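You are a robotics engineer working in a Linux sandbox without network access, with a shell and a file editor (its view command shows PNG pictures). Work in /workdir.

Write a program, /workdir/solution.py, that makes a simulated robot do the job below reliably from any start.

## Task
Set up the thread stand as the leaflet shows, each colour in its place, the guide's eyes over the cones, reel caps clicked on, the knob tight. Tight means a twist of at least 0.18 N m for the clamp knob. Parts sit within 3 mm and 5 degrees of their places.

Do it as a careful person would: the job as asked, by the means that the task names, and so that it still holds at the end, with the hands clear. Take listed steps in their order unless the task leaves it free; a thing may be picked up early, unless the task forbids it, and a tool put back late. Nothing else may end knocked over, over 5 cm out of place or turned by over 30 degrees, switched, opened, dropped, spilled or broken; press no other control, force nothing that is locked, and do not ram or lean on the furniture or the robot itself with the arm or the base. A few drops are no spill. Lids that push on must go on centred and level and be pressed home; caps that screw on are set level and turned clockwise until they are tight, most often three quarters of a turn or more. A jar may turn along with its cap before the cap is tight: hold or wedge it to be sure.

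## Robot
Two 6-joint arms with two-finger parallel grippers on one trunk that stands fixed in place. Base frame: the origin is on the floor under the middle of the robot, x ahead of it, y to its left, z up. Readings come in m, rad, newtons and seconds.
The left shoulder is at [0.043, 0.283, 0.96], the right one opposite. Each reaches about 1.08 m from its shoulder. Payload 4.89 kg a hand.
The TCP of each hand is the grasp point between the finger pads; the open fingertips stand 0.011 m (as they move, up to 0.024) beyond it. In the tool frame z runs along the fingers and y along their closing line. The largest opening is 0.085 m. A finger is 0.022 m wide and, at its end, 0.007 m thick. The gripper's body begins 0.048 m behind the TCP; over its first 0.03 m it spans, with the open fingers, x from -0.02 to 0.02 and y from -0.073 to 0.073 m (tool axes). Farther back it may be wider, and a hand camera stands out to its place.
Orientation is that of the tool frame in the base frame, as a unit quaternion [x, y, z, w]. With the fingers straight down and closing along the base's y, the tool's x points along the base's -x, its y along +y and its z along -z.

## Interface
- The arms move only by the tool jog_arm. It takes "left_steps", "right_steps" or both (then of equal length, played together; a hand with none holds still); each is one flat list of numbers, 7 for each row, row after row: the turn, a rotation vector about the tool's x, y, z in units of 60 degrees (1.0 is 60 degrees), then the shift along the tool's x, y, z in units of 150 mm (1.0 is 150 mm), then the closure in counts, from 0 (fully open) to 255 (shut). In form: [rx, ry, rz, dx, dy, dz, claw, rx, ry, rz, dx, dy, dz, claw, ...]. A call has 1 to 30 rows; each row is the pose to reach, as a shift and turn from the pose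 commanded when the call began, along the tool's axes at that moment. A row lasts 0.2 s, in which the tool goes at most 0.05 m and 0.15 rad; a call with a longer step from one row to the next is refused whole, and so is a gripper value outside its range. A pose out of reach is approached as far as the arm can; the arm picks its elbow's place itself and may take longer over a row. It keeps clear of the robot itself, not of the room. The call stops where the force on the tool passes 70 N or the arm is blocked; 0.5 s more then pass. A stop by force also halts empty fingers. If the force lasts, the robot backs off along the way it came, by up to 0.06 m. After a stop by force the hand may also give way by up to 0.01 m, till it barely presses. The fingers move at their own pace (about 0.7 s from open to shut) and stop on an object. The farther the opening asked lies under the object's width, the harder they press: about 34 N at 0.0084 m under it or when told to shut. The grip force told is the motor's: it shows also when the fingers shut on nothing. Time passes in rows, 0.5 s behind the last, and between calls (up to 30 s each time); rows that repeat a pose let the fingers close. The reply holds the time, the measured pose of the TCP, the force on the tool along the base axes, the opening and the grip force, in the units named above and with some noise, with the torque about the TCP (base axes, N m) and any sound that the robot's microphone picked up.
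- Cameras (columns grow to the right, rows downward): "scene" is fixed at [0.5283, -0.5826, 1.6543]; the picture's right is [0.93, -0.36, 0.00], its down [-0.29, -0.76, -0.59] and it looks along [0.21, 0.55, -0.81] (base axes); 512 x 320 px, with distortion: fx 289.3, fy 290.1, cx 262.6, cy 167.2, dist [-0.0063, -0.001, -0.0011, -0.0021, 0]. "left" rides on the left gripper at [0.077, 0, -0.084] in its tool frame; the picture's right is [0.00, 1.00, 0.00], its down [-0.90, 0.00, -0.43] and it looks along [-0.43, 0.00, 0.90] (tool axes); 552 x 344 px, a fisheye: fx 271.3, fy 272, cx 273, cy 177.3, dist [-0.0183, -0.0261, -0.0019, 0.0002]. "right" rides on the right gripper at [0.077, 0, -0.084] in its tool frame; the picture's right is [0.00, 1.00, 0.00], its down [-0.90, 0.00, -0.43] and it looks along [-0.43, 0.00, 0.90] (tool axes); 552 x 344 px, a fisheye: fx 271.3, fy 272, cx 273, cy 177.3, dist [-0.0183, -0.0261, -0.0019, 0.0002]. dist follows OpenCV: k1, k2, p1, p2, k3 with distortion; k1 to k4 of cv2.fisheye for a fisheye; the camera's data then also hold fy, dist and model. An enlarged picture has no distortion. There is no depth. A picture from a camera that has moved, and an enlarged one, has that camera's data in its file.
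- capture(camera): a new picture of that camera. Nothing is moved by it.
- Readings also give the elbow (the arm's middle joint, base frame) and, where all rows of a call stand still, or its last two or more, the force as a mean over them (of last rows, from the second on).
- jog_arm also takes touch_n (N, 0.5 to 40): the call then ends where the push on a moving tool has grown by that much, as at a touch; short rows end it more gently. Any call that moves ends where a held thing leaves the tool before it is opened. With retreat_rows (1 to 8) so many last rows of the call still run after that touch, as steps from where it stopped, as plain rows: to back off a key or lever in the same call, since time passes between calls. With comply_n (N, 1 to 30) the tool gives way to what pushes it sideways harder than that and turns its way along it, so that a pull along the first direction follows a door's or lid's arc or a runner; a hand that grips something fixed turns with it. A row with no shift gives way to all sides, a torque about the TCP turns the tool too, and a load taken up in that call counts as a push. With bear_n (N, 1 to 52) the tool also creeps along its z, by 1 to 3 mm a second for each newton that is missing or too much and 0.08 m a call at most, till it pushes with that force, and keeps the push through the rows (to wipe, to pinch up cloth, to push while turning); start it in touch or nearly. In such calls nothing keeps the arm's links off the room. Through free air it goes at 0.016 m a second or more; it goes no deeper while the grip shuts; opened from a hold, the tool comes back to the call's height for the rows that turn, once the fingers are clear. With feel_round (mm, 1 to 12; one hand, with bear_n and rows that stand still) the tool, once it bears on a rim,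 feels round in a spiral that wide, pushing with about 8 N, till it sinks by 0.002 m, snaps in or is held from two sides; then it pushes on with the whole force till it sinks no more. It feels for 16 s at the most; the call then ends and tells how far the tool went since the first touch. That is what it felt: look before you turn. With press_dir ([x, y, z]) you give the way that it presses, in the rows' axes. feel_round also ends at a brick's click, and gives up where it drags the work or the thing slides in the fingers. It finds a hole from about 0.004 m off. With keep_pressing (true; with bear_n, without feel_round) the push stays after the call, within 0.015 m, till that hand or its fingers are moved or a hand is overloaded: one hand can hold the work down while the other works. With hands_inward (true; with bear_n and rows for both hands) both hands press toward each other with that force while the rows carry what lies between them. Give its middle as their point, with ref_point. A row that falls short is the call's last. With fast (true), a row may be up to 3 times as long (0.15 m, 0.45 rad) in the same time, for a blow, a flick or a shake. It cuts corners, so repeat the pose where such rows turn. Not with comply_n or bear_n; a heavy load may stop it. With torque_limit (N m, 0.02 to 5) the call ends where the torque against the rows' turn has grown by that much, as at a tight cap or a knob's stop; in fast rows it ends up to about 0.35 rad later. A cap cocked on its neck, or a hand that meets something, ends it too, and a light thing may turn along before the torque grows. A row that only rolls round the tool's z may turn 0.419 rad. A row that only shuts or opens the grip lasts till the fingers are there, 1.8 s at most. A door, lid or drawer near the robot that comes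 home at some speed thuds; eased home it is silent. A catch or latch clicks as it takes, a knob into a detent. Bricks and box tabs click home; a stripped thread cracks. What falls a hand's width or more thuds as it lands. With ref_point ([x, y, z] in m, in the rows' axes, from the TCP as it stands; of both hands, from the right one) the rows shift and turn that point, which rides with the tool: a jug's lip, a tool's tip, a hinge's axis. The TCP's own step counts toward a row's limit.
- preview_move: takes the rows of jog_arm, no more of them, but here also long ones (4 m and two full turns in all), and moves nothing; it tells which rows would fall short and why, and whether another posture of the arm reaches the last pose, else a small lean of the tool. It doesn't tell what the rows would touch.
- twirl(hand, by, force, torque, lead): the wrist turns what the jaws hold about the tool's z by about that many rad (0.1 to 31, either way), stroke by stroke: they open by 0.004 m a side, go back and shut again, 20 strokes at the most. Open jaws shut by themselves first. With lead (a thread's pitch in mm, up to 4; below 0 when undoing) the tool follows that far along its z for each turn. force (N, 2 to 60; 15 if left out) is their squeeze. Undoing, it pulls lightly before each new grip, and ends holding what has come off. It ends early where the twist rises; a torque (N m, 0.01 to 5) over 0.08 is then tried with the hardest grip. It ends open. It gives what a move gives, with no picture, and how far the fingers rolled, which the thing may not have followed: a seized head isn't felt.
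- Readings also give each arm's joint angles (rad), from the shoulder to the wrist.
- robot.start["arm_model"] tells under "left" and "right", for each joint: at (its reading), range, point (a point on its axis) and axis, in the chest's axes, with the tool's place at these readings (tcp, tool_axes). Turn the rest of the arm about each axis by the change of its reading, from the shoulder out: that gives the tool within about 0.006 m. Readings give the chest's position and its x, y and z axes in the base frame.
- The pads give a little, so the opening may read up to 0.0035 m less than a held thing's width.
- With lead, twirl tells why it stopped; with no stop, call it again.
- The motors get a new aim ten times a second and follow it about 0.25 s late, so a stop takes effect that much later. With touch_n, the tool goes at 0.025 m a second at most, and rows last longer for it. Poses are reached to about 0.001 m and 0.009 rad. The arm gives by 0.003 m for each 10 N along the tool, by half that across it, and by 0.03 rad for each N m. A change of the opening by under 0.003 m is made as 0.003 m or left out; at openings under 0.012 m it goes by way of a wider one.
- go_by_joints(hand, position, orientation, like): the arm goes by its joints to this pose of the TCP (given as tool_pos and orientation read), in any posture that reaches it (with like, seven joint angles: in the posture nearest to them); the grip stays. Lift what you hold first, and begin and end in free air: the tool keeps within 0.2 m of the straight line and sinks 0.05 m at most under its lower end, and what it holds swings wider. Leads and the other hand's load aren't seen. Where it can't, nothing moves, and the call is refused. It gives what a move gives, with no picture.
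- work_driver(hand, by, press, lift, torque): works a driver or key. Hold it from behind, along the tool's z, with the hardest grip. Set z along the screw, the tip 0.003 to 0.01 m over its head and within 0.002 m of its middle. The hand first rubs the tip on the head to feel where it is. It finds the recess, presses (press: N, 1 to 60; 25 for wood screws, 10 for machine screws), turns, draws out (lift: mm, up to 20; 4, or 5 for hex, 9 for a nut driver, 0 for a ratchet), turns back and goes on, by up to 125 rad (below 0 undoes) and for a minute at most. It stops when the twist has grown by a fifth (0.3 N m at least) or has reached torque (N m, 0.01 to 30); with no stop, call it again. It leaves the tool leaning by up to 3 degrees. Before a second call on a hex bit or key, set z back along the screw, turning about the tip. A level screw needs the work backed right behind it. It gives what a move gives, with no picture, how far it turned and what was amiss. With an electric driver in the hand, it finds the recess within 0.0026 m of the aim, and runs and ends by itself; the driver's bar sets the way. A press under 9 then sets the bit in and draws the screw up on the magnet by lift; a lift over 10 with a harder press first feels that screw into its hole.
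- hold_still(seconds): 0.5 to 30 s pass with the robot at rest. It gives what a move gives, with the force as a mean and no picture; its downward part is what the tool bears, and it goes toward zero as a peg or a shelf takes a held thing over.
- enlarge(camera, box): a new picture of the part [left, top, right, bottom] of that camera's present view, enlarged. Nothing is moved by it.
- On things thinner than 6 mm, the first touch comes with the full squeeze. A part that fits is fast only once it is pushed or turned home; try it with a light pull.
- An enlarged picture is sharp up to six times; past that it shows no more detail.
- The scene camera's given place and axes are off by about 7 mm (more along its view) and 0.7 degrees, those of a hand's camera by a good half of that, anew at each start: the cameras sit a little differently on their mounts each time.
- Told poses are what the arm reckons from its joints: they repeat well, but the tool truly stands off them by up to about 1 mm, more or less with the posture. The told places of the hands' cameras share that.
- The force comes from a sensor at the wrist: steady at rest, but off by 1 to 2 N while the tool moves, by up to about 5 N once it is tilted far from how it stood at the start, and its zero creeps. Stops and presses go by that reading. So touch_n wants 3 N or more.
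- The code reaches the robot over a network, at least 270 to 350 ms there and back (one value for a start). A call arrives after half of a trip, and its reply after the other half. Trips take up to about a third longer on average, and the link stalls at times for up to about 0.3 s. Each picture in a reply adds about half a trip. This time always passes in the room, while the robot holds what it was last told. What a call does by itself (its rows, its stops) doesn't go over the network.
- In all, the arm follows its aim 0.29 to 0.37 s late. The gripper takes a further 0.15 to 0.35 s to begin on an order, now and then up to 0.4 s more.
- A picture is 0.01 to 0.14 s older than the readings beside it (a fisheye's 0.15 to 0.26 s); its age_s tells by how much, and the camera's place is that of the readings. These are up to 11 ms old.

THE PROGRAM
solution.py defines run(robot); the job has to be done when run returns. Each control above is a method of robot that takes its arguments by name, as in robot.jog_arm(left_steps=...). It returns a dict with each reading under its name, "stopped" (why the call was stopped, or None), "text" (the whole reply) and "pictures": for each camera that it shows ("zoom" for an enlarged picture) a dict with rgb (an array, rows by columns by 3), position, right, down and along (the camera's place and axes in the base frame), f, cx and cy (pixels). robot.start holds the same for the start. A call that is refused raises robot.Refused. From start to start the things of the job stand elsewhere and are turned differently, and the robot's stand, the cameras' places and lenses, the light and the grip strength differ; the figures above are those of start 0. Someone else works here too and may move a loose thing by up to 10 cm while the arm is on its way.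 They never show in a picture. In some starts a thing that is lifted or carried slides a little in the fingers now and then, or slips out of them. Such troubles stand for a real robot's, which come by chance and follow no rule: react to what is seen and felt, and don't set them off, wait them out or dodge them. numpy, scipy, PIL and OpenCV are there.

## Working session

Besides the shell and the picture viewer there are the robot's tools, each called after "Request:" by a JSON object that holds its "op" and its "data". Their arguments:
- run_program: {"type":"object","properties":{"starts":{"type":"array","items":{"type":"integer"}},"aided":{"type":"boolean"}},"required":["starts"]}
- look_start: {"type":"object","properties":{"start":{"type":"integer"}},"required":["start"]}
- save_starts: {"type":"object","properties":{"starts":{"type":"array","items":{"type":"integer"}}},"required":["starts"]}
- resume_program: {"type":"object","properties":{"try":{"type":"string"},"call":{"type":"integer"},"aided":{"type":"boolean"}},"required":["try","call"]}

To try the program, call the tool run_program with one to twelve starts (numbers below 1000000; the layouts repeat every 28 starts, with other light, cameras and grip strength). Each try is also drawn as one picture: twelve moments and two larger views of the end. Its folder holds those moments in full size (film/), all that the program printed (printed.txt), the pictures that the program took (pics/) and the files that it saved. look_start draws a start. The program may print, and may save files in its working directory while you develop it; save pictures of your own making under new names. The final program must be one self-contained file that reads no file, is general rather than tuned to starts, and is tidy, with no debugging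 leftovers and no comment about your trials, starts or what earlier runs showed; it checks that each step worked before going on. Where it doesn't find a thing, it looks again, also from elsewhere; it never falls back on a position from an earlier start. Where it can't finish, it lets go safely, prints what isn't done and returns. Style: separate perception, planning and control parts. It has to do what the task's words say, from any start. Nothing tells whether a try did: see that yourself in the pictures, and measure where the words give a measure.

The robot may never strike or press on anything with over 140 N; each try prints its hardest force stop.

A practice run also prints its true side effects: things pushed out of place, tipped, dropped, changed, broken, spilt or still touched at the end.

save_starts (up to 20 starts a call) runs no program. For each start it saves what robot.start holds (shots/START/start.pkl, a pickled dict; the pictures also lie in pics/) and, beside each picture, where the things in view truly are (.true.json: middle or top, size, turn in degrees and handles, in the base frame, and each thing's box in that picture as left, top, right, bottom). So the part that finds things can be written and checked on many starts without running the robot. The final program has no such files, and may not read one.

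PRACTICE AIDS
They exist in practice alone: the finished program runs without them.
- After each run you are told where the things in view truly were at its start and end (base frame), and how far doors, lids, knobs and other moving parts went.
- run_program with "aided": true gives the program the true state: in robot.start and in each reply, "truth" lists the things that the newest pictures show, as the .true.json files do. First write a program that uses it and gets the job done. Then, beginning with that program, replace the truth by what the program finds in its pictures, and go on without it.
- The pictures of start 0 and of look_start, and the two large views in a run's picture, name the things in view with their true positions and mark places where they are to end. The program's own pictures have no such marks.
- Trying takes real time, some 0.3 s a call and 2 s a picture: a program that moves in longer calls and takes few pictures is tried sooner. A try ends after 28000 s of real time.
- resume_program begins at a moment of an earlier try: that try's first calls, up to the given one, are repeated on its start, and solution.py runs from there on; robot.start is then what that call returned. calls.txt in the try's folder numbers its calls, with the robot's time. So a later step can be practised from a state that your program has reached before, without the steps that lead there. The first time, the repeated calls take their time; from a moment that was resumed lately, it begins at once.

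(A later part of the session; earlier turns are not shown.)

```bash
cd /workdir; cat dev/a_geometry.py dev/b_perception.py
```

```text
"""Sets up the thread stand as its leaflet shows.

The file has five parts: geometry (shapes of the kit and of the hand), perception (pictures to
poses), planning (grasps and paths), control (arm moves and contacts) and the job itself.
Lengths are in metres, angles in radians.
"""
import itertools
from dataclasses import dataclass, replace

import cv2
import numpy as np
from scipy.spatial.transform import Rotation

DEG = np.pi / 180
UP = np.array([0.0, 0.0, 1.0])
HANDS = ("left", "right")
SIDE = {"left": 1, "right": -1}


class Setback(Exception):
    """A step did not work out; it may be tried again."""


class Failure(Exception):
    """The job cannot be finished."""


# ======================================================================================
# Geometry
# ======================================================================================

def turn(vector):
    return Rotation.from_rotvec(vector).as_matrix()


def turn_vector(matrix):
    return Rotation.from_matrix(matrix).as_rotvec()


def yaw_turn(angle):
    c, s = np.cos(angle), np.sin(angle)
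    return np.array([[c, -s, 0.0], [s, c, 0.0], [0.0, 0.0, 1.0]])


def wrap(angle, period=2 * np.pi):
    return (angle + period / 2) % period - period / 2


def unit(vectors):
    return vectors / np.maximum(np.linalg.norm(vectors, axis=-1, keepdims=True), 1e-12)


class Pose:
    """A place and an orientation; the columns of R are the frame's axes."""

    def __init__(self, p=(0, 0, 0), R=None):
        self.p = np.array(p, float)
        self.R = np.eye(3) if R is None else np.array(R, float)

    def __mul__(self, other):
        return Pose(self.p + self.R @ other.p, self.R @ other.R)

    def inverse(self):
        return Pose(-self.R.T @ self.p, self.R.T)

    def apply(self, points):
        return np.asarray(points) @ self.R.T + self.p

    def local(self, points):
        return (np.asarray(points) - self.p) @ self.R

    def shifted(self, shift):
        return Pose(self.p + shift, self.R)

    def raised(self, height):
        return Pose(self.p + height * UP, self.R)

    def nudged(self, change, frame):
        """Shifted by change[:3] along the frame's axes and turned by change[3:] about them."""
        return frame * Pose(change[:3], turn(change[3:])) * frame.inverse() * self

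    @property
    def yaw(self):
        return np.arctan2(self.R[1, 0], self.R[0, 0])

    @property
    def tilt(self):
        return np.arccos(np.clip(self.R[2, 2], -1, 1))


def tool_axes(azimuth, lean):
    """Fingers down, closing across `azimuth` and leaning toward it; the camera is on the other side."""
    return yaw_turn(azimuth) @ turn([0, -lean, 0]) @ np.diag([-1.0, 1.0, -1.0])


def azimuth_of(tool):
    return np.arctan2(-tool.R[0, 1], tool.R[1, 1])


def line(start, end, spacing=0.003):
    """Sample points along a straight edge, with its direction at each."""
    start, end = np.array(start, float), np.array(end, float)
    count = int(np.clip(np.linalg.norm(end - start) / spacing, 3, 24))
    share = (np.arange(count) + 1.0) / (count + 1)
    return start + share[:, None] * (end - start), np.tile(unit(end - start), (count, 1))


def circle(centre, radius):
    """Sample points round a level circle, with its direction at each."""
    count = int(np.clip(radius / 0.0004, 12, 40))
    angle = (np.arange(count) + 0.5) * 2 * np.pi / count
    c, s = np.cos(angle), np.sin(angle)
    return centre + radius * np.c_[c, s, 0 * c], np.c_[-s, c, 0 * c]


def box_distance(excess):
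    """Signed distance from the excesses over a box's half sizes (last axis)."""
    return np.linalg.norm(np.maximum(excess, 0), axis=-1) + np.minimum(excess.max(axis=-1), 0)


class Round:
    """A frustum along z. `seen` names the edges that show: (f)oot, (w)alls, (t)op, the rims' (o)utline.

    `bores` are the radii and heights of the mouths of its holes.
    """

    def __init__(self, radii, heights, seen="", at=(0, 0), bores=()):
        self.radii = np.broadcast_to(np.array(radii, float), 2)
        self.heights = np.array(heights, float)
        self.seen, self.at, self.bores = seen, np.array(at, float), bores

    def distance(self, points):
        z = points[..., 2]
        radial = np.hypot(points[..., 0] - self.at[0], points[..., 1] - self.at[1])
        radial = radial - np.interp(z, self.heights, self.radii)
        axial = np.maximum(self.heights[0] - z, z - self.heights[1])
        outside = np.hypot(np.maximum(radial, 0), np.maximum(axial, 0))
        return outside + np.minimum(np.maximum(radial, axial), 0)

    def edges(self, eye, toppled=False):
        foot, top = (np.append(self.at, z) for z in self.heights)
        slope = np.diff(self.radii)[0] / np.diff(self.heights)[0]
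        seen = "ow" if toppled else self.seen
        for key, centre, radius, up in zip("ft", (foot, top), self.radii, (-1, 1)):
            points, directions = circle(centre, radius)
            if key in seen:
                yield points, directions
            elif "o" in seen:
                wall_shows = ((eye - points) * (unit(points - centre) - slope * UP)).sum(axis=1) > 0
                outline = wall_shows != (up * (eye[2] - centre[2]) > 0)
                yield points[outline], directions[outline]
        for radius, height in self.bores:
            yield circle(np.append(self.at, height), radius)
        sight = eye - foot
        cosine = (self.radii[0] + slope * sight[2]) / max(np.hypot(*sight[:2]), 1e-9)
        if "w" in seen and abs(cosine) < 0.98:
            for side in (1, -1):
                angle = np.arctan2(sight[1], sight[0]) + side * np.arccos(cosine)
                outward = np.array([np.cos(angle), np.sin(angle), 0])
                yield line(foot + self.radii[0] * outward, top + self.radii[1] * outward)

    def skin(self):
        count = int(np.diff(self.heights)[0] / 0.012) + 2
        rings = [circle(np.append(self.at, z), r)[0][::2] for z, r in
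                 zip(np.linspace(*self.heights, count), np.linspace(*self.radii, count))]
        return np.vstack(rings)


class Dome(Round):
    """A spheroid with its middle and its top at these heights; its outline shows."""

    def __init__(self, radius, heights):
        super().__init__((radius, 0.45 * radius), heights)
        self.centre = np.array([0, 0, heights[0]])
        self.axes = np.array([radius, radius, heights[1] - heights[0]])

    def distance(self, points):
        return (np.linalg.norm((points - self.centre) / self.axes, axis=-1) - 1) * self.axes[2]

    def edges(self, eye, toppled=False):
        sight = (eye - self.centre) / self.axes
        level = unit(np.cross(UP, sight) + [1e-9, 0, 0])
        upward = np.cross(unit(sight), level)
        angle = np.arange(40)[:, None] * 9 * DEG
        rim = np.sqrt(1 - 1 / (sight @ sight)) * (np.cos(angle) * level + np.sin(angle) * upward)
        points = self.axes * (sight / (sight @ sight) + rim)
        shown = points[:, 2] > -0.003
        yield self.centre + points[shown], unit(self.axes * (np.cos(angle) * upward - np.sin(angle) * level))[shown]


class Brick:
    """A box, given by its spans. `seen` names the edges that show: (f)oot, (w)alls, (t)op."""

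    def __init__(self, x, y, z, seen="", hole=None):
        spans = np.sort(np.array([x, y, z], float), axis=1)
        self.centre, self.half = spans.mean(axis=1), np.diff(spans, axis=1)[:, 0] / 2
        self.seen, self.hole = seen, hole

    def distance(self, points):
        return box_distance(np.abs(points - self.centre) - self.half)

    def corners(self, margin=0.0):
        return self.centre + (self.half + margin) * np.array(list(itertools.product((-1, 1), repeat=3)))

    def edges(self, eye, toppled=False):
        ring = np.array([[1, 1], [-1, 1], [-1, -1], [1, -1]])

        def loop(half, level):
            return self.centre + np.c_[ring * half, np.full(4, level * self.half[2])]

        foot, top = loop(self.half[:2], -1), loop(self.half[:2], 1)
        loops = [rim for rim, key in ((foot, "f"), (top, "t")) if key in self.seen]
        if self.hole:
            loops.append(loop(np.array(self.hole) / 2, 1))
        for rim in loops:
            for i in range(4):
                yield line(rim[i - 1], rim[i], 0.002)
        if "w" in self.seen:
            for i in range(4):
                yield line(foot[i], top[i])

    def skin(self):
        counts = np.minimum(np.ceil(2 * self.half / 0.007).astype(int) + 1, 22)
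        grid = np.array(list(itertools.product(*(np.linspace(-1, 1, n) for n in counts))))
        on_side = np.abs(grid[:, :2]).max(axis=1) > 0.999
        return self.centre + self.half * grid[on_side | (grid[:, 2] > 0.999)]


class Slab(Brick):
    """A plate with round corners and eased edges; only its outline shows."""

    def __init__(self, half_x, half_y, height, corner, ease):
        super().__init__((-half_x, half_x), (-half_y, half_y), (0, height))
        self.corner, self.ease = corner, ease
        inner = self.half[:2] - corner
        rim, outward = [], []
        for axis, sign in itertools.product((0, 1), (1, -1)):
            normal = sign * np.eye(2)[axis]
            for along in np.linspace(-1, 1, int(np.clip(inner[1 - axis] / 0.004, 3, 28))):
                rim.append(normal * self.half[:2] + along * (inner * np.eye(2)[1 - axis]))
                outward.append(normal)
        if corner > 0.008:
            for angle in np.arange(11.25, 360, 22.5) * DEG:
                normal = np.array([np.cos(angle), np.sin(angle)])
                rim.append(np.sign(normal) * inner + corner * normal)
                outward.append(normal)
        self.rim, self.outward = np.array(rim), np.array(outward)

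    def distance(self, points):
        excess = np.abs(points - self.centre) - self.half
        flat = box_distance(excess[..., :2] + self.corner) - self.corner
        return box_distance(np.stack([flat, excess[..., 2]], axis=-1) + self.ease) - self.ease

    def edges(self, eye, toppled=False):
        top = 2 * self.half[2]
        facing = ((eye[:2] - self.rim) * self.outward).sum(axis=1)
        normal = unit(np.c_[np.full(len(facing), eye[2] - top), -facing])
        level = np.where(facing < 0, top - self.ease, self.ease) + self.ease * normal[:, 1]
        flat = self.rim + self.outward * (self.ease * (normal[:, 0] - 1))[:, None]
        yield np.c_[flat, level], np.c_[-self.outward[:, 1], self.outward[:, 0], 0 * level]


def both(half):
    return (-half, half)


# The kit. Each part's frame lies in the middle of its foot, z up. The base's y points to its socket.
CONE_COLOURS, REEL_COLOURS = ("red", "yellow", "blue"), ("green", "purple")
PLATE_TOP = 0.014
CONE_PINS = [(x, 0.008) for x in (-0.09, 0.0, 0.09)]
REEL_PINS = [(x, -0.052) for x in (-0.1, -0.045)]
CONE_PIN_TOP, REEL_PIN_TOP = 0.084, 0.079
SOCKET, SOCKET_TOP = (0.0, 0.058), 0.0416
RING, RING_TOP = (0.085, -0.05), 0.021
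MAST_SHOULDER, TENON_TOP, MAST_LENGTH = 0.180, 0.1922, 0.205
HOLDER_FLANGE, REEL_TOP, GUIDE_TOP = 0.004, 0.055, 0.014
MAST_IN_BLOCK, BLOCK_TOP = 0.006, 0.032
LEAFLET_SIZE, LEAFLET_LEAN = (0.42, 0.3), 30 * DEG

CONE = [Round(0.0275, (0, 0.004)), Round(0.024, (0.004, 0.0107)), Round((0.0287, 0.0213), (0.0107, 0.092), "fw"),
        Round((0.0213, 0.018), (0.092, 0.095)), Round(0.0121, (0.095, 0.1107), "fwt")]
REEL = [Round(0.01494, (0, 0.0045), "o", bores=[(0.0029, 0.0014)]), Round(0.0139, (0.0055, 0.0505), "fw"),
        Round(0.01496, (0.0505, 0.0547), "o", bores=[(0.0029, 0.0536)])]
SHAPES = {
    "base": [Slab(0.14, 0.078, PLATE_TOP + 0.001, 0.0207, 0.0038),
             Brick(both(0.014), SOCKET[1] + np.array(both(0.011)), (PLATE_TOP, SOCKET_TOP),
                   hole=(0.0162, 0.0102)),
             Round(0.0245, (PLATE_TOP, RING_TOP - 0.0005), at=RING, bores=[(0.0205, 0.02)])]
            + [Round(0.0027, (PLATE_TOP, CONE_PIN_TOP - 0.002), "t", at) for at in CONE_PINS]
            + [Round(0.0021, (PLATE_TOP, REEL_PIN_TOP - 0.001), "t", at) for at in REEL_PINS],
    "block": [Slab(0.04, 0.035, BLOCK_TOP, 0.004, 0.002)],
    "mast": [Brick(both(0.008), both(0.005), (0, MAST_SHOULDER - 0.001), "fwt"),
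             Brick(both(0.0057), both(0.0035), (MAST_SHOULDER, TENON_TOP), "wt"),
             Round(0.003, (TENON_TOP, MAST_LENGTH - 0.001), "w"), Round(0.002, (MAST_LENGTH, 0.2055), "t")],
    "holder": [Round(0.0279, (0, 0.0038), "o", bores=[(0.0032, 0.001)]), Round((0.0179, 0.0115), (0.0038, 0.036)),
               Round(0.011, (0.036, 0.0485), "w"), Round(0.0101, (0.0485, 0.0497), "t", bores=[(0.0033, 0.0485)])],
    **{f"{colour} cone": CONE for colour in CONE_COLOURS},
    **{f"{colour} reel": REEL for colour in REEL_COLOURS},
    "cap": [Round(0.0138, (0.0002, 0.0028), "o", bores=[(0.0022, 0.0002)]), Round((0.0125, 0.0073), (0.0028, 0.0042)),
            Round(0.0073, (0.0042, 0.0149), "t")],
    "cushion": [Round(0.0203, (-0.0005, 0.02), "f"), Round(0.0186, (0.02, 0.0209), "t"), Dome(0.019, (0.0236, 0.037))],
    "guide": [Slab(0.1049, 0.00905, GUIDE_TOP + 0.0004, 0.003, 0.003),
              Brick(both(0.007), both(0.005), (0.013, GUIDE_TOP - 0.0002), hole=(0.0112, 0.0072))]
             + [Brick(x + np.array(both(0.001)), (-0.044, -0.009), (0.006, 0.008)) for x, _ in CONE_PINS]
             + [Round(0.006, (0.0061, 0.0071), "t", (x, -0.05)) for x, _ in CONE_PINS],
    "knob": [Round(0.0084, (0, 0.0135), "fw", bores=[(0.003, 0)]), Round(0.014, (0.0135, 0.0236), "fwt")],
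    "leaflet": [Brick(both(LEAFLET_SIZE[0] / 2), (0, LEAFLET_SIZE[1]), (-0.003, 0), "t")],
}
# The tilts (degrees) at which a part that has fallen over comes to rest.
RESTING_TILTS = {"mast": (90,), "holder": (111,), "cushion": (90,), "cap": (117, 180), "knob": (67, 90, 180),
                 **{f"{colour} cone": (96,) for colour in CONE_COLOURS},
                 **{f"{colour} reel": (90,) for colour in REEL_COLOURS}}
SKINS = {kind: np.vstack([solid.skin() for solid in solids]) for kind, solids in SHAPES.items()}
BOUNDS = {kind: Brick(*zip(skin.min(axis=0) - 0.001, skin.max(axis=0) + 0.001))
          for kind, skin in SKINS.items()}


@dataclass(eq=False)
class Thing:
    kind: str
    pose: Pose

    def distance(self, points, within=0.05):
        """Signed distance of points to the thing; exact only up to `within`."""
        local = self.pose.local(points)
        distance = BOUNDS[self.kind].distance(local)
        near = distance < within
        if near.any():
            distance[near] = np.min([s.distance(local[near]) for s in SHAPES[self.kind]], axis=0)
        return distance

    def edges(self, eye):
        """Points and directions, in the thing's frame, of the edges that may show from `eye`."""
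        eye = self.pose.local(eye)
        points, directions = zip(*(e for solid in SHAPES[self.kind] for e in solid.edges(eye, self.toppled)))
        return np.vstack(points), np.vstack(directions)

    def skin(self):
        return self.pose.apply(SKINS[self.kind])

    @property
    def toppled(self):
        return self.kind != "leaflet" and self.pose.tilt > 20 * DEG
< truncated lines 344-735 >
...den.shape, np.float32)
    if wooden.any():
        cv2.fillConvexPoly(top, cv2.convexHull(cv2.findNonZero(wooden)), 1)
    return top


def patch_kernel(half, yaw, border=0.012):
    """Rewards the colour within the patch and, less so, its absence round it."""
    cells = int((np.linalg.norm(half) + 1.5 * border) / CELL) + 1
    axis = np.arange(-cells, cells + 1) * CELL
    points = np.stack(np.meshgrid(axis, axis, indexing="ij"), axis=-1) @ yaw_turn(yaw)[:2, :2]
    outside = box_distance(np.abs(points) - half) if np.ndim(half) else np.linalg.norm(points, axis=-1) - half
    patch, round_it = outside < 0, (outside > 0.002) & (outside < border)
    return np.float32(patch / patch.sum() - 0.6 * round_it / round_it.sum())


def candidates(kind, views, region, count):
    """Rough poses at which the kind's patch of colour shows, best first, with their scores."""
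    colour, height, half = PATCHES[kind]
    shown = map_of(colour, height, views) * region
    yaws = np.arange(-180, 0, 4) * DEG if np.ndim(half) else [0.0]
    scores = np.array([cv2.filter2D(shown, -1, patch_kernel(half, yaw), borderType=cv2.BORDER_CONSTANT)
                       for yaw in yaws])
    best = scores.max(axis=0)
    for _ in range(count):
        cell = np.unravel_index(best.argmax(), best.shape)
        if best[cell] < 0.15:
            return
        pose = Pose([*GRID[cell], TABLE_HEIGHT], yaw_turn(yaws[scores[:, cell[0], cell[1]].argmax()]))
        if kind == "leaflet":
            pose = pose * Pose([0, -half[1], 0.002], turn([np.pi / 2 - LEAFLET_LEAN, 0, 0]))
        yield pose, float(best[cell])
        best[np.linalg.norm(GRID - GRID[cell], axis=-1) < max(np.min(half), 0.022)] = 0


def settle(kind, pose, views, others, reach=0.012):
    """Fits a thing that stands on the table near a rough pose, trying each way round."""
    if not np.ndim(PATCHES[kind][2]):
        return fit_pose(Thing(kind, pose), views, others, LYING_FLAT[:5] + [0], reach)
    ways = {"base": (0, 180), "guide": (0, 180), "block": (0, 90)}.get(kind, (0,))
    sweep = np.linspace(-1, 1, 7) * (15 if kind == "block" else 4.5) * DEG
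    fits = [fit_pose(Thing(kind, Pose(pose.p, yaw_turn(way * DEG) @ pose.R)), views, others, LYING_FLAT,
                     reach, sweep) for way in ways]
    return max(fits, key=lambda fit: fit.support)


EXPECTED = {"leaflet": 1, "base": 1, "block": 1, "mast": 1, "guide": 1, "red cone": 1, "yellow cone": 1,
            "blue cone": 1, "green reel": 1, "purple reel": 1, "holder": 3, "cushion": 1, "knob": 1, "cap": 2}
HOST_SPREADS = {"base": [0.001, 0.001, 0.0007, 0, 0, 0.004], "mast": [0.0007, 0.0007, 0.0005, 0.012, 0.012, 0.02],
                "guide": [0.002, 0.002, 0.001, 0.01, 0.01, 0.03]}


def least_support(kind):
    """What a fit needs to be believed; wooden things stand out little from the table."""
    return {"block": 0.42, "cushion": 0.5, "mast": 0.5}.get(kind, 0.6)


def overlaps(thing, others):
    return any(other.distance(thing.skin()).min() < -0.004 or thing.distance(other.skin()).min() < -0.004
               for other in others if np.linalg.norm(other.pose.p - thing.pose.p) < 0.3)


def find(kind, count, views, known, region):
    """Up to `count` things of that kind on the table, apart from the known things."""
    ranked = []
    for pose, score in candidates(kind, views, region, 12 if kind == "leaflet" else count + 3):
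        fit = settle(kind, pose, views, known, 0.03 if kind == "leaflet" else 0.012)
        if fit.support > least_support(kind) and score > 0.25:
            ranked.append((fit.support + 0.5 * score, Thing(kind, fit.pose)))
    found = []
    for _, thing in sorted(ranked, key=lambda pair: -pair[0]):
        if len(found) < count and not overlaps(thing, known + found):
            found.append(thing)
    return found


def find_base(views, region, former=None, mounted=()):
    """The base, whichever way round; what was mounted on the former one has moved along with it."""
    ranked = []
    for (pose, _), way in itertools.product(candidates("base", views, region, 1), (0, np.pi)):
        base = Thing("base", Pose(pose.p, yaw_turn(way) @ pose.R))
        riders = [Thing(thing.kind, base.pose * former.pose.inverse() * thing.pose) for thing in mounted]
        fits = [base_in_view(base, view, riders) for view in views]
        if former:
            base.pose = max(fits, key=lambda fit: fit.support * fit.count).pose
            base.pose = Pose([*base.pose.p[:2], former.pose.p[2]], yaw_turn(base.pose.yaw))
        ranked.append((sum(fit.support for fit in fits), way, base))
    return max(ranked)[2] if ranked else None


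# How a part that has fallen over shows: its colour, the middle of that along its axis, its height and its area.
FALLEN = {"mast": ("white", 0.1, 0.008, 0.003), "guide": ("white", 0.007, 0.01, 0.004),
          "holder": ("white", 0.016, 0.018, 0.0018), "cushion": ("pink", 0.027, 0.022, 0.0006),
          "cap": ("black", 0.005, 0.008, 0.0004), "knob": ("black", 0.014, 0.012, 0.0005),
          **{f"{colour} cone": (colour, 0.05, 0.028, 0.004) for colour in CONE_COLOURS},
          **{f"{colour} reel": (colour, 0.0275, 0.016, 0.001) for colour in REEL_COLOURS}}


def inner_top(top, things):
    """The table's top without its rim and the strip behind the leaflet's foot, where other colours show."""
    inner = cv2.erode(top, np.ones((11, 11)))
    for leaflet in (thing for thing in things if thing.kind == "leaflet"):
        local = (GRID - leaflet.pose.p[:2]) @ yaw_turn(leaflet.pose.yaw)[:2, :2]
        inner[(np.abs(local[..., 0]) < LEAFLET_SIZE[0] / 2 + 0.015) & (local[..., 1] > 0)] = 0
    return inner


def traces(kind, views, known, region, lost_at):
    """Patches that may be such a part, however it lies, likeliest first: poses whose x runs along them."""
    colour, _, height, area = FALLEN[kind]
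    shown = map_of(colour, height, views, [thing for thing in known if thing.kind != "base"]) * inner_top(region, known)
    count, labels = cv2.connectedComponents(cv2.morphologyEx(np.uint8(shown > 0.55), cv2.MORPH_OPEN, np.ones((2, 2))))
    ranked = []
    for label in range(1, count):
        cells = GRID[labels == label] - CELL / 2
        mismatch = abs(np.log(len(cells) * CELL ** 2 / area))
        if mismatch < 1.7:
            x, y = np.linalg.eigh(np.cov(cells.T))[1][:, 1]
            pose = Pose([*cells.mean(axis=0), TABLE_HEIGHT + height], yaw_turn(np.arctan2(y, x)))
            ranked.append((mismatch + np.linalg.norm((pose.p - lost_at)[:2]) / 0.2, pose))
    return [pose for _, pose in sorted(ranked, key=lambda pair: pair[0])]


def resting_ways(kind, heading):
    """The ways in which a part may be turned that lies along a heading, or any way if it is not long."""
    long = kind.endswith(("cone", "mast", "guide"))
    yaws = heading + np.arange(0, 360, 180 if long else 20) * DEG
    ways = [yaw_turn(yaw) for yaw in yaws[:{"guide": 2, "mast": 0}.get(kind, 1)]]
    return ways + [axes for tilt in RESTING_TILTS.get(kind, ()) for axes in tilted_ways(kind, tilt, yaws)]


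def leaning_ways(kind, heading):
    """The ways in which a part may be turned that is propped up on something."""
    if kind == "guide":
        return [axes @ turn([0, pitch * DEG, 0]) for axes in resting_ways(kind, heading) for pitch in (-14, -6, 6, 14)]
    if kind == "mast":
        return [axes for tilt in (68, 80, 100, 112) for axes in tilted_ways(kind, tilt, (heading, heading + np.pi))]
    return [axes for tilt, step in ((18, 45), (42, 30), (66, 30), (90, 30), (130, 30))
            for axes in tilted_ways(kind, tilt, heading + np.arange(0, 360, step) * DEG)]


def tilted_ways(kind, tilt, yaws):
    rolls = (0, np.pi / 2) if kind == "mast" else (0,)
    return [yaw_turn(yaw) @ turn([0, tilt * DEG, 0]) @ yaw_turn(roll)
            for yaw in yaws[:1 if tilt == 180 else None] for roll in rolls]


def fit_freely(kind, fit, views, others):
    """Improves a fit by searching about each axis in turn, with nothing held fixed."""
    for axis in 2 * [*np.eye(3)]:
        thing = Thing(kind, fit.pose)
        trial = fit_pose(thing, views, others, [0.005] * 3 + [0.1] * 3, 0.008, np.arange(-4, 5) * 4 * DEG,
                         Pose(thing.middle, turn(axis * np.pi / 2)))
        fit = max(fit, trial, key=Fit.weight)
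    return fit


def locate_fallen(kind, trace, views, others):
    """Fits a part at a trace in each way that it may lie or lean, on the table or on the base; gives the best fit."""
    base = next(thing for thing in others if thing.kind == "base")
    over_plate = base.distance(np.array([[*trace.p[:2], TABLE_HEIGHT + 0.007]]))[0]

    def fitted(axes, floor):
        thing = Thing(kind, resting(kind, axes, FALLEN[kind][1] * UP, trace.p, TABLE_HEIGHT + floor))
        turns = kind == "guide" or 0.1 < thing.pose.tilt < 3
        return fit_pose(thing, views, others, LYING_FLAT[:5] + [0.1 * turns], 0.016,
                        np.arange(-3, 4) * 3 * DEG if turns else (0.0,), Pose(trace.p))

    fits = [fitted(axes, PLATE_TOP * (over_plate < 0)) for axes in resting_ways(kind, trace.yaw)]
    best = max(fits, key=Fit.weight)
    note("   ways", sorted([(round(f.support, 2), f.count, round(f.pose.tilt / DEG)) for f in fits])[::-1][:6])  # DEV
    if best.support > 0.85 or not best.count:
        return best
    fits += [fitted(axes, PLATE_TOP * (over_plate < -0.006)) for axes in leaning_ways(kind, trace.yaw)]
    likeliest = sorted(fits, key=Fit.weight)[-6:]
    propped = max((fit_freely(kind, fit, views, others) for fit in likeliest), key=Fit.weight)
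    return propped if propped.support > best.support + 0.08 else best


def locate_mast(pose, views, others):
    """The mast that stands near a pose; its edges tell which way round it is."""
    fits = [fit_pose(Thing("mast", pose * Pose(R=yaw_turn(way))), views, others,
                     [0.003, 0.003, 0.001, 0.005, 0.005, 0.03], 0.006) for way in (0, np.pi / 2)]
    return fits[1] if fits[1].support > fits[0].support + 0.08 else fits[0]


def locate_loose(thing, views, others):
    """Fits a thing again that should still be where it was."""
    others = [other for other in others if other is not thing]
    if thing.kind == "mast" and thing.pose.tilt < 0.3:
        return locate_mast(thing.pose, views, others)
    turns = thing.kind in ("base", "block", "guide", "leaflet") or thing.pose.tilt > 0.3
    return fit_pose(thing, views, others, LYING_FLAT[:5] + [0.05 * turns], 0.008)


def locate_held(held, view, others, height_known=False):
    """Fits the thing between the fingers. It may have sunk or, less likely, slid aside or swung on the pads."""
    pads = Pose(view.tool.apply([0, 0, 0.015]), yaw_turn(azimuth_of(view.tool)) @ turn([np.pi / 2, 0, 0]))
    expected, squash = view.tool * held.pose, 0.03 * (held.kind not in PERIODS)

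    def fitted(sink, swing, spread, reach=0.0, yaws=(0.0,)):
        thing = Thing(held.kind, expected.nudged([0, -sink, 0, 0, 0, swing], pads))
        spread = [*spread[:2], 0.0005, 0.006, 0.006, spread[2]]
        return fit_pose(thing, [view], others, spread, reach, yaws, pads, squash)

    def merit(fit):
        slide = pads.inverse() * fit.pose * expected.inverse() * pads
        aside, upward, _ = slide.p
        return (fit.support - abs(aside) / 0.05 - abs(slide.yaw) / (140 * DEG)
                - (abs(upward) / 0.03 if height_known or upward > 0 else min(-upward / 0.15, 0.07)))

    firm = fitted(0.0, 0.0, (0.0007, 0.0005, 0.008))
    if merit(firm) > 0.9:
        return firm
    in_the_fingers = Thing(held.kind, expected).skin()[:, 2].max() - pads.p[2] + 0.011
    fits = [fitted(sink, 0.0, (0.0004, 0.0015, 0.004))
            for sink in np.arange(0.0025, np.clip(in_the_fingers, 0.011, 0.034), 0.0025)]
    fits += [fitted(0.0, swing * DEG, (0.0015, 0.003, 0.03), 0.009, np.array([-2, 0, 2]) * DEG)
             for swing in (-12, -6, 0, 6, 12) if firm.count >= 28]
    moved = max(fits, key=merit)
    return moved if merit(moved) > merit(firm) + 0.04 else firm


def slide_along_sight(pose, tool, height):
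    """A pose moved along the camera's line of sight, where a picture tells least, till it is that much higher."""
    sight = pose.p - tool.apply(CAMERA_PLACE)
    return pose.shifted(sight * np.sign(height) * max(abs(height) - 0.001, 0) / sight[2])


def locate_seated(thing, rise, views, others):
    """Fits a part that should be on its seat, but may be stuck up to `rise` over it."""
    spread = [0.0008, 0.0008, 0.003, 0.02, 0.02, 0.03 * (thing.kind in HOST_SPREADS)]
    best = fit_pose(thing, views, others, spread)
    if best.support < 0.8:
        for height in np.arange(0.002, rise + 0.004, 0.004):
            fit = fit_pose(Thing(thing.kind, thing.pose.raised(height)), views, others, spread, 0.002)
            best = fit if fit.support > best.support + 0.05 else best
    return best


def strangers(view, things, place, top, radius=0.13):
    """The area of the largest coloured patch on the table near a place that no known thing accounts for."""
    unexplained = view.unexplained(things, int(0.008 / view.pixel_size(place)))
    coloured = np.max([view.colour(name) for name in COLOURS if name not in ("wood", "tan", "black")], axis=0)
    cells = view.project(np.dstack([GRID, np.full(top.shape, TABLE_HEIGHT)]))
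    near = (np.linalg.norm(GRID - place[:2], axis=-1) < radius) * cv2.erode(top, np.ones((9, 9)))
    patches = np.uint8(view.sample(coloured * unexplained, cells) * near > 0.5)
    count, _, sizes, _ = cv2.connectedComponentsWithStats(patches)
    return sizes[1:, cv2.CC_STAT_AREA].max() * CELL ** 2 if count > 1 else 0.0


# Where the leaflet's drawings show the cones and the reels, pin by pin, and how large a spot is read.
CONE_DRAWINGS = [([(0.133, 0.222), (0.152, 0.219), (0.170, 0.216)], (0.004, 0.010)),
                 ([(-0.047, 0.046), (-0.024, 0.042), (-0.002, 0.038)], (0.004, 0.009)),
                 ([(0.086, 0.050), (0.126, 0.050), (0.165, 0.050)], (0.011, 0.011))]
REEL_DRAWINGS = [([(-0.161, 0.136), (-0.140, 0.134)], (0.006, 0.008))]


def read_colours(leaflet, views, colours, drawings):
    """The colours in the order of their pins, or None if the pictures leave doubt."""
    spot = np.stack(np.meshgrid(np.linspace(-1, 1, 9), np.linspace(-1, 1, 9), [0.0]), axis=-1)[:, :, 0]
    shares = np.zeros((len(colours), len(colours)))
    for view, (places, half) in itertools.product(views, drawings):
        for pin, place in enumerate(places):
            pixels = view.project(leaflet.pose.apply(spot * (*half, 0) + (*place, 0)))
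            for i, colour in enumerate(colours):
                shares[pin, i] += view.sample(view.colour(colour) * view.open_to_view(), pixels).mean()
    orders = sorted((-shares[range(len(colours)), order].sum(), order)
                    for order in itertools.permutations(range(len(colours))))
    note("leaflet", shares.round(2).tolist())  # DEV
    return [colours[i] for i in orders[0][1]] if orders[1][0] - orders[0][0] > 0.3 else None
```

```bash
cd /workdir; sed -n 340,389p dev/a_geometry.py; sed -n 1,350p dev/b_perception.py
```

```text
    @property
    def toppled(self):
        return self.kind != "leaflet" and self.pose.tilt > 20 * DEG

    @property
    def middle(self):
        return self.pose.apply(BOUNDS[self.kind].centre)


def resting(kind, axes, point, over, floor):
    """The pose of a part that is turned so and lies on the floor, with that point of it over a place."""
    return Pose([*(over[:2] - (axes @ point)[:2]), floor - (SKINS[kind] @ axes[2]).min()], axes)


# The hand, in the tool frame.
WIDEST = 0.085
PAD_HALF_WIDTH = 0.011
CAMERA_PLACE = np.array([0.077, 0.0, -0.084])


def fingertip(opening):
    """How far the fingertips stand beyond the TCP."""
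    return np.interp(opening, [0, 0.028, 0.043, 0.057, 0.07, 0.085],
                     [0.0245, 0.0243, 0.0228, 0.0203, 0.0168, 0.011])


def finger_bricks(opening):
    tip, gap = fingertip(opening), opening / 2
    knuckle = np.interp(opening, [0, 0.03, WIDEST], [0.063, 0.068, 0.076])
    bricks = []
    for side in (1, -1):
        for half_x, y, z in ((PAD_HALF_WIDTH, (gap, gap + 0.007), (tip - 0.007, tip)),
                             (PAD_HALF_WIDTH, (gap, gap + 0.014), (tip - 0.039, tip - 0.007)),
                             (0.016, (gap + 0.001, gap + 0.032), (tip - 0.058, tip - 0.039)),
                             (0.019, (0.02, (gap + 0.032 + knuckle) / 2 + 0.003), (-0.06, tip - 0.058)),
                             (0.019, (0.03, knuckle), (-0.095, -0.048))):
            bricks.append(Brick(both(half_x), side * np.array(y), z))
    return bricks


# Edges of an open fingertip that stand out against the background; the other finger mirrors them.
FINGER_EDGES = [((-0.0107, 0.0427, -0.022), (-0.0107, 0.0427, 0.003)),
                ((-0.005, 0.0427, 0.0117), (0.006, 0.0427, 0.0117)),
                ((0.0104, 0.0435, 0.0095), (0.0104, 0.0485, 0.0095))]
PALM = Brick(both(0.02), both(0.044), (-0.105, -0.048))
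HAND_BODY = [PALM,
             Brick((-0.056, -0.02), both(0.019), (-0.124, -0.084)),
             Brick((0.063, 0.102), both(0.016), (-0.118, -0.078)),
             Brick((0.03, 0.07), both(0.007), (-0.128, -0.1))]


# ======================================================================================
# Perception
# ======================================================================================

TABLE_HEIGHT = 0.74
WOOD = np.float32([0.62, 0.472, 0.35])  # the table's colour, which sets the white balance
COLOURS = {  # spans of hue (degrees), saturation and value
    "wood": ((15, 38), (0.28, 0.65), (0.2, 9)), "tan": ((31, 44), (0.28, 0.58), (0.42, 9)),
    "teal": ((160, 200), (0.25, 1), (0.2, 9)), "pink": ((315, 346), (0.26, 1), (0.3, 9)),
    "red": ((347, 372), (0.5, 1), (0.2, 9)), "yellow": ((40, 62), (0.58, 1), (0.3, 9)),
    "blue": ((208, 242), (0.42, 1), (0.2, 9)), "green": ((100, 156), (0.22, 1), (0.12, 9)),
    "purple": ((250, 302), (0.22, 1), (0.12, 9)),
    "white": ((0, 360), (0, 0.2), (0.47, 9)), "black": ((0, 360), (0, 0.27), (0, 0.42)),
}


class View:
    """An enlarged (pinhole) picture from a hand's camera."""

    def __init__(self, picture, tool, opening, mount, load=None):
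        axes = np.column_stack([picture[key] for key in ("right", "down", "along")])
        u, _, vt = np.linalg.svd(axes)
        self.told = Pose(picture["position"], u @ vt)
        self.tool, self.opening, self.mount, self.load = tool, opening, mount, load
        self.f, self.centre = picture["f"], np.array([picture["cx"], picture["cy"]])
        self.rgb = np.asarray(picture["rgb"], np.float32) / 255
        self.size = np.array(self.rgb.shape[1::-1])
        self._slopes, self._colours, self._hand_mask = {}, None, (None, None)

    @property
    def camera(self):
        """Where the camera truly is: the told pose, corrected by the error of its mount."""
        return self.told * Pose(self.mount[:3], turn(self.mount[3:]))

    def project(self, points, camera=None):
        local = (camera or self.camera).local(points)
        return self.f * local[..., :2] / np.maximum(local[..., 2:], 1e-3) + self.centre

    def contains(self, pixels, margin):
        return ((pixels >= margin) & (pixels < self.size - margin)).all(axis=-1)

    def pixel_size(self, point):
        return max(self.camera.local(point)[2], 0.03) / self.f

    def sample(self, image, pixels):
        """Values of an image at pixels (rows by columns by 2); zero outside of it."""
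        pixels = np.clip(pixels, -9, 9999).astype(np.float32)
        return cv2.remap(image, pixels[..., 0], pixels[..., 1], cv2.INTER_LINEAR)

    def slopes(self, blur):
        """Colour gradients along the columns and along the rows."""
        if blur not in self._slopes:
            lab = cv2.cvtColor(self.rgb, cv2.COLOR_RGB2Lab) * np.float32([1, 1.5, 1.5])
            lab = cv2.GaussianBlur(lab, (0, 0), blur)
            self._slopes[blur] = [cv2.Sobel(lab, -1, *order, scale=blur / 8) for order in ((1, 0), (0, 1))]
        return self._slopes[blur]

    def edge_strength(self, pixels, normals, blur):
        """Colour change across an edge; pixels is points by trials by 2, normals points by 2."""
        across = sum(self.sample(slope, pixels) * normals[:, i, None, None].astype(np.float32)
                     for i, slope in enumerate(self.slopes(blur)))
        return np.linalg.norm(across, axis=-1)

    def colour(self, name):
        """1 where the picture shows that colour."""
        if self._colours is None:
            rgb = cv2.GaussianBlur(self.rgb, (0, 0), 0.8)
            hue, saturation, value = cv2.split(cv2.cvtColor(rgb, cv2.COLOR_RGB2HSV))
            wooden = (hue > 10) & (hue < 45) & (saturation > 0.25) & (value > 0.2)
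            if wooden.mean() > 0.04:
                rgb = rgb * (WOOD / np.median(rgb[wooden], axis=0))
            self._colours = cv2.split(cv2.cvtColor(rgb, cv2.COLOR_RGB2HSV))
        hue, saturation, value = self._colours
        hues, saturations, values = COLOURS[name]
        return np.float32(((hue - hues[0]) % 360 <= hues[1] - hues[0])
                          & (saturation >= saturations[0]) & (saturation <= saturations[1])
                          & (value >= values[0]) & (value <= values[1]))

    def outlined(self, mask):
        """1 where the picture shows sharp edges well within the mask, and between those that lie close together."""
        sharp = (np.linalg.norm(np.dstack(self.slopes(1.0)), axis=-1) > 2.5) * cv2.erode(mask, np.ones((7, 7)))
        return cv2.morphologyEx(sharp, cv2.MORPH_CLOSE, np.ones((31, 31))) * mask

    def blank_out(self, mask, points):
        """Clears the mask where the convex hull of the points shows."""
        points = points[self.camera.local(points)[:, 2] > 0.002]
        if len(points) > 2:
            pixels = np.clip(self.project(points), -20000, 20000)
            cv2.fillConvexPoly(mask, cv2.convexHull(pixels.astype(np.int32)), 0)

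    def open_to_view(self):
        """1 where the robot's own hand, and the load that is to be overlooked, are not in the way."""
        key = self.mount.tobytes()
        if self._hand_mask[0] != key:
            margin = 0.0015 if self.mount.any() else 0.007
            mask = np.ones(self.rgb.shape[:2], np.uint8)
            for brick in finger_bricks(self.opening) + [PALM]:
                self.blank_out(mask, self.tool.apply(brick.corners(margin)))
            if self.load:
                self.blank_out(mask, (self.tool * self.load.pose).apply(BOUNDS[self.load.kind].corners(0.005)))
            self._hand_mask = (key, mask.astype(np.float32))
        return self._hand_mask[1]

    def unexplained(self, things, margin):
        """1 where neither the hand nor, within so many pixels, one of the things shows."""
        mask = np.uint8(self.open_to_view())
        for thing in things:
            for solid in SHAPES[thing.kind]:
                self.blank_out(mask, thing.pose.apply(solid.skin()))
        return np.float32(cv2.erode(mask, np.ones((2 * margin + 1, 2 * margin + 1))))

    def sees(self, points, things):
        """Which points are in the picture and hidden neither by the hand nor by the things."""
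        camera = self.camera
        pixels = self.project(points, camera)
        seen = self.contains(pixels, 5) & (self.sample(self.open_to_view(), pixels[None])[0] > 0.99)
        if seen.any():
            reach = np.r_[np.arange(0.0015, 0.03, 0.0015), np.arange(0.03, 0.26, 0.004)]
            rays = points[seen, None] + reach[:, None] * unit(camera.p - points[seen])[:, None]
            free = np.ones(len(rays), bool)
            for thing in things:
                radius = np.linalg.norm(BOUNDS[thing.kind].half)
                if np.linalg.norm(rays[::3, ::6] - thing.middle, axis=-1).min() < radius + 0.04:
                    free &= thing.distance(rays, within=0.0).min(axis=1) > -0.0004
            seen[seen] = free
        return seen


class EdgeSet:
    """Points on the edges of one body, in its own frame, as one view shows them."""

    def __init__(self, view, points, directions):
        self.view, self.points, self.directions = view, points, directions
        self.targets = self.normals = self.found = None

    @classmethod
    def of_thing(cls, view, thing, others=()):
        points, directions = thing.edges(view.camera.p)
        seen = view.sees(thing.pose.apply(points), [thing, *others])
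        return cls(view, points[seen], directions[seen])

    @classmethod
    def of_fingers(cls, view):
        lines = [line(*(np.array(edge) * [1, side, 1]), 0.0007) for edge in FINGER_EDGES for side in (1, -1)]
        points, directions = (np.vstack(part) for part in zip(*lines))
        seen = view.contains(view.project(view.tool.apply(points)), 16)
        return cls(view, points[seen], directions[seen])

    def __len__(self):
        return len(self.points)

    def projected(self, pose):
        camera = self.view.camera
        pixels = self.view.project(pose.apply(self.points), camera)
        along = unit(self.view.project(pose.apply(self.points + 1e-4 * self.directions), camera) - pixels)
        return pixels, np.c_[along[:, 1], -along[:, 0]]

    def match(self, pose, reach):
        """Finds the edge nearest to each point, within `reach` pixels across it."""
        pixels, normals = self.projected(pose)
        step = 0.5
        across = np.arange(-reach - step, reach + 1.5 * step, step)
        trials = pixels[:, None] + across[:, None] * normals[:, None]
        along = np.c_[-normals[:, 1], normals[:, 0]][:, None]
        strength = np.mean([self.view.edge_strength(trials + s * along, normals, 1.0)
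                            for s in (-1.5, 0, 1.5)], axis=0)
        middle, before, after = strength[:, 1:-1], strength[:, :-2], strength[:, 2:]
        merit = np.where((middle >= before) & (middle > after), np.sqrt(middle), 0)
        best = (merit * np.exp(-0.5 * (across[1:-1] / (0.7 * reach)) ** 2)).argmax(axis=1)
        rows = np.arange(len(best))
        a, b, c = before[rows, best], middle[rows, best], after[rows, best]
        offset = across[best + 1] + step * np.clip(0.5 * (a - c) / np.minimum(a - 2 * b + c, -1e-6), -1, 1)
        self.targets, self.normals = pixels + offset[:, None] * normals, normals
        self.found = np.where(merit[rows, best] > 0, np.clip((b - 0.7) / 1.5, 0, 1), 0)

    def misfit(self, pose):
        return ((self.view.project(pose.apply(self.points)) - self.targets) * self.normals).sum(axis=1)


def least_squares(misfit, weights, start, spread, scale):
    """Robust Gauss-Newton with a prior of the given spread round zero."""
    x = start.copy()
    free = np.flatnonzero(spread)
    prior = np.diag(spread[free] ** -2.0)
    residual = misfit(x)
    slopes = np.column_stack([(misfit(x + 1e-5 * np.eye(len(x))[i]) - residual) / 1e-5 for i in free])
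    for _ in range(6):
        weighted = slopes * (weights / (1 + (residual / scale) ** 2) ** 2)[:, None]
        normal = weighted.T @ slopes + prior
        step = -np.linalg.solve(normal, weighted.T @ residual + prior @ x[free])
        x[free] += step
        residual = residual + slopes @ step
    return x


@dataclass
class Fit:
    """A fitted pose, the share of its edge points that the pictures bear out, and how many were in view."""
    pose: Pose
    support: float = 0.0
    count: int = 0

    def weight(self):
        """Ranks fits of which different numbers of points are in view."""
        return self.support * self.count ** 0.15


def coarse_search(edge_sets, pose, frame, reach, yaws):
    """The shift in the frame's xy plane and the turn about its z that put most edge points on edges."""
    pixel = min(e.view.pixel_size(pose.p) for e in edge_sets)
    step = max(1.5 * pixel, reach / 16)
    axis = np.arange(-np.ceil(reach / step), np.ceil(reach / step) + 1) * step
    shifts = np.array([(x, y, 0) for x in axis for y in axis]) @ frame.R.T
    best = (-1.0, pose)
    for yaw in yaws:
        turned = pose.nudged([0, 0, 0, 0, 0, yaw], frame)
        score = np.zeros(len(shifts))
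        for edges in edge_sets:
            view, some = edges.view, slice(None, None, 1 + len(edges) // 130)
            blur = float(np.clip(np.round(0.6 * step / view.pixel_size(pose.p)), 1, 4))
            trials = view.project(turned.apply(edges.points[some])[:, None] + shifts)
            strength = view.edge_strength(trials, edges.projected(turned)[1][some], blur)
            score += (strength / (strength + 2.5)).mean(axis=0) * len(edges)
        score *= 1 - 0.04 * (np.linalg.norm(shifts, axis=1) / reach) ** 2 - 0.04 * (yaw / (max(yaws) or 1)) ** 2
        if score.max() > best[0]:
            best = (score.max(), turned.shifted(shifts[score.argmax()]))
    return best[1]


def fit_pose(thing, views, others, spread, reach=0.0, yaws=(0.0,), frame=None, squash=0.0):
    """Fits a thing's edges to the views.

    `spread` is the prior for its shifts along and turns about the axes of `frame` (0: fixed), by default a
    level one at its foot; `squash` that for the share by which it is narrower along the frame's z.
    With `reach`, a coarse search over that far and over `yaws` comes first.
    """
    def edges_at(pose):
        trial = Thing(thing.kind, pose)
        sets = [EdgeSet.of_thing(view, trial, [t for t in others if t is not thing]) for view in views]
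        return [edges for edges in sets if len(edges) >= 6]

    start, spread, frame = thing.pose, np.append(spread, squash), frame or Pose(thing.pose.p)
    edge_sets = edges_at(start)
    if reach and edge_sets:
        start = coarse_search(edge_sets, start, frame, reach, yaws)
        edge_sets = edges_at(start)
    if not edge_sets:
        return Fit(start)
    change, across = np.zeros(7), frame.R[:, 2] @ start.R

    def shown(x):
        return start.nudged(x[:6], frame) * Pose(R=np.eye(3) - x[6] * np.outer(across, across))

    def misfit(x):
        return np.concatenate([edges.misfit(shown(x)) for edges in edge_sets])

    for pixels in (7, 4, 3, 2.5):
        for edges in edge_sets:
            edges.match(shown(change), pixels)
        found = np.concatenate([edges.found for edges in edge_sets])
        change = least_squares(misfit, found, change, spread, 0.6 * pixels)
    return Fit(start.nudged(change[:6], frame), (found * (np.abs(misfit(change)) < 1.5)).mean(), len(found))


def base_in_view(base, view, others=()):
    """Where one view alone puts the base, even if the camera's mount is not known yet."""
    return fit_pose(base, [view], others, [0.01] * 5 + [0.03], 0.022, np.arange(-2, 3) * 1.5 * DEG)


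def calibrate(base, views, mounts, others=()):
    """Fits the base's pose and the errors of the cameras' mounts together; gives the support.

    The base, seen from afar, tells how each camera is turned; the open fingertips tell where it sits.
    """
    start = base.pose
    spread = np.r_[0.02, 0.02, 0.0006, 0, 0, 0.1, np.tile([0.005] * 3 + [0.007] * 3, len(mounts))]
    x = np.concatenate([np.zeros(6), *mounts])

    def misfit(values):
        for i, mount in enumerate(mounts):
            mount[:] = values[6 + 6 * i:12 + 6 * i]
        base.pose = start.nudged(values[:6], Pose(start.p))
        return np.concatenate([edges.misfit(base.pose) for edges in outlines]
                              + [edges.misfit(edges.view.tool) for edges in fingers])

    def adjust(scale):
        found = np.concatenate([edges.found for edges in outlines + fingers])
        values = least_squares(misfit, found, x, spread, scale)
        return values, (found * (np.abs(misfit(values)) < 1.5)).mean()

    outlines, fingers = [], []
    for view in views:
        fit = base_in_view(base, view)
        edges = EdgeSet.of_thing(view, Thing("base", fit.pose), others)
        if fit.support > 0.4 and len(edges) > 30:
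            edges.match(fit.pose, 2.5)
            outlines.append(edges)
    if len(outlines) < 2:
        return 0.0
    for scale in (30, 10, 3):
        x, support = adjust(scale)
    outlines = [edges for edges in (EdgeSet.of_thing(view, base, others) for view in views) if len(edges) > 30]
    for pixels in (24, 12, 6, 3, 2):
        fingers = [EdgeSet.of_fingers(view) for view in views]
        for edges in fingers:
            edges.match(edges.view.tool, pixels)
        for edges in outlines:
            edges.match(base.pose, min(pixels, 4))
        x, support = adjust(0.6 * pixels)
    return support


# How each kind shows from above: its colour, the height and the half sizes of that patch.
PATCHES = {
    "base": ("teal", PLATE_TOP, (0.14, 0.078)), "leaflet": ("white", 0.0, (0.21, 0.025)),
    "block": ("tan", 0.028, (0.04, 0.035)), "guide": ("white", 0.012, (0.105, 0.01)),
    "holder": ("white", 0.004, 0.028), "cushion": ("pink", 0.027, 0.018),
    "cap": ("black", 0.004, 0.014), "knob": ("black", 0.018, 0.014),
    **{f"{colour} cone": (colour, 0.04, 0.026) for colour in CONE_COLOURS},
    **{f"{colour} reel": (colour, 0.015, 0.012) for colour in REEL_COLOURS},
}
CELL = 0.004
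GRID = np.stack(np.meshgrid(np.arange(0.35, 1.4, CELL), np.arange(-0.85, 0.85, CELL), indexing="ij"), axis=-1)
LYING_FLAT = [0.01, 0.01, 0.0007, 0, 0, 0.1]


def map_of(colour, height, views, known=()):
    """The table seen from above: in what share of the views a cell, at that height, has the colour.

    Without a colour, it tells where anything at all stands out by its edges.
    """
    cells = np.dstack([GRID, np.full(GRID.shape[:2], TABLE_HEIGHT + height)])
    votes = voters = 0
    for view in views:
        pixels, free = view.project(cells), view.unexplained(known, 2) if known else view.open_to_view()
        votes = votes + view.sample(view.colour(colour) * free if colour else view.outlined(free), pixels)
        voters = voters + view.sample(free, pixels)
    return votes / np.maximum(voters, 1)


def table_top(views):
    """1 in the cells of the table's top."""
    wooden = cv2.morphologyEx(np.uint8(map_of("wood", 0, views) > 0.45), cv2.MORPH_OPEN, np.ones((5, 5)))
    top = np.zeros(wooden.shape, np.float32)
    if wooden.any():
        cv2.fillConvexPoly(top, cv2.convexHull(cv2.findNonZero(wooden)), 1)
    return top
```

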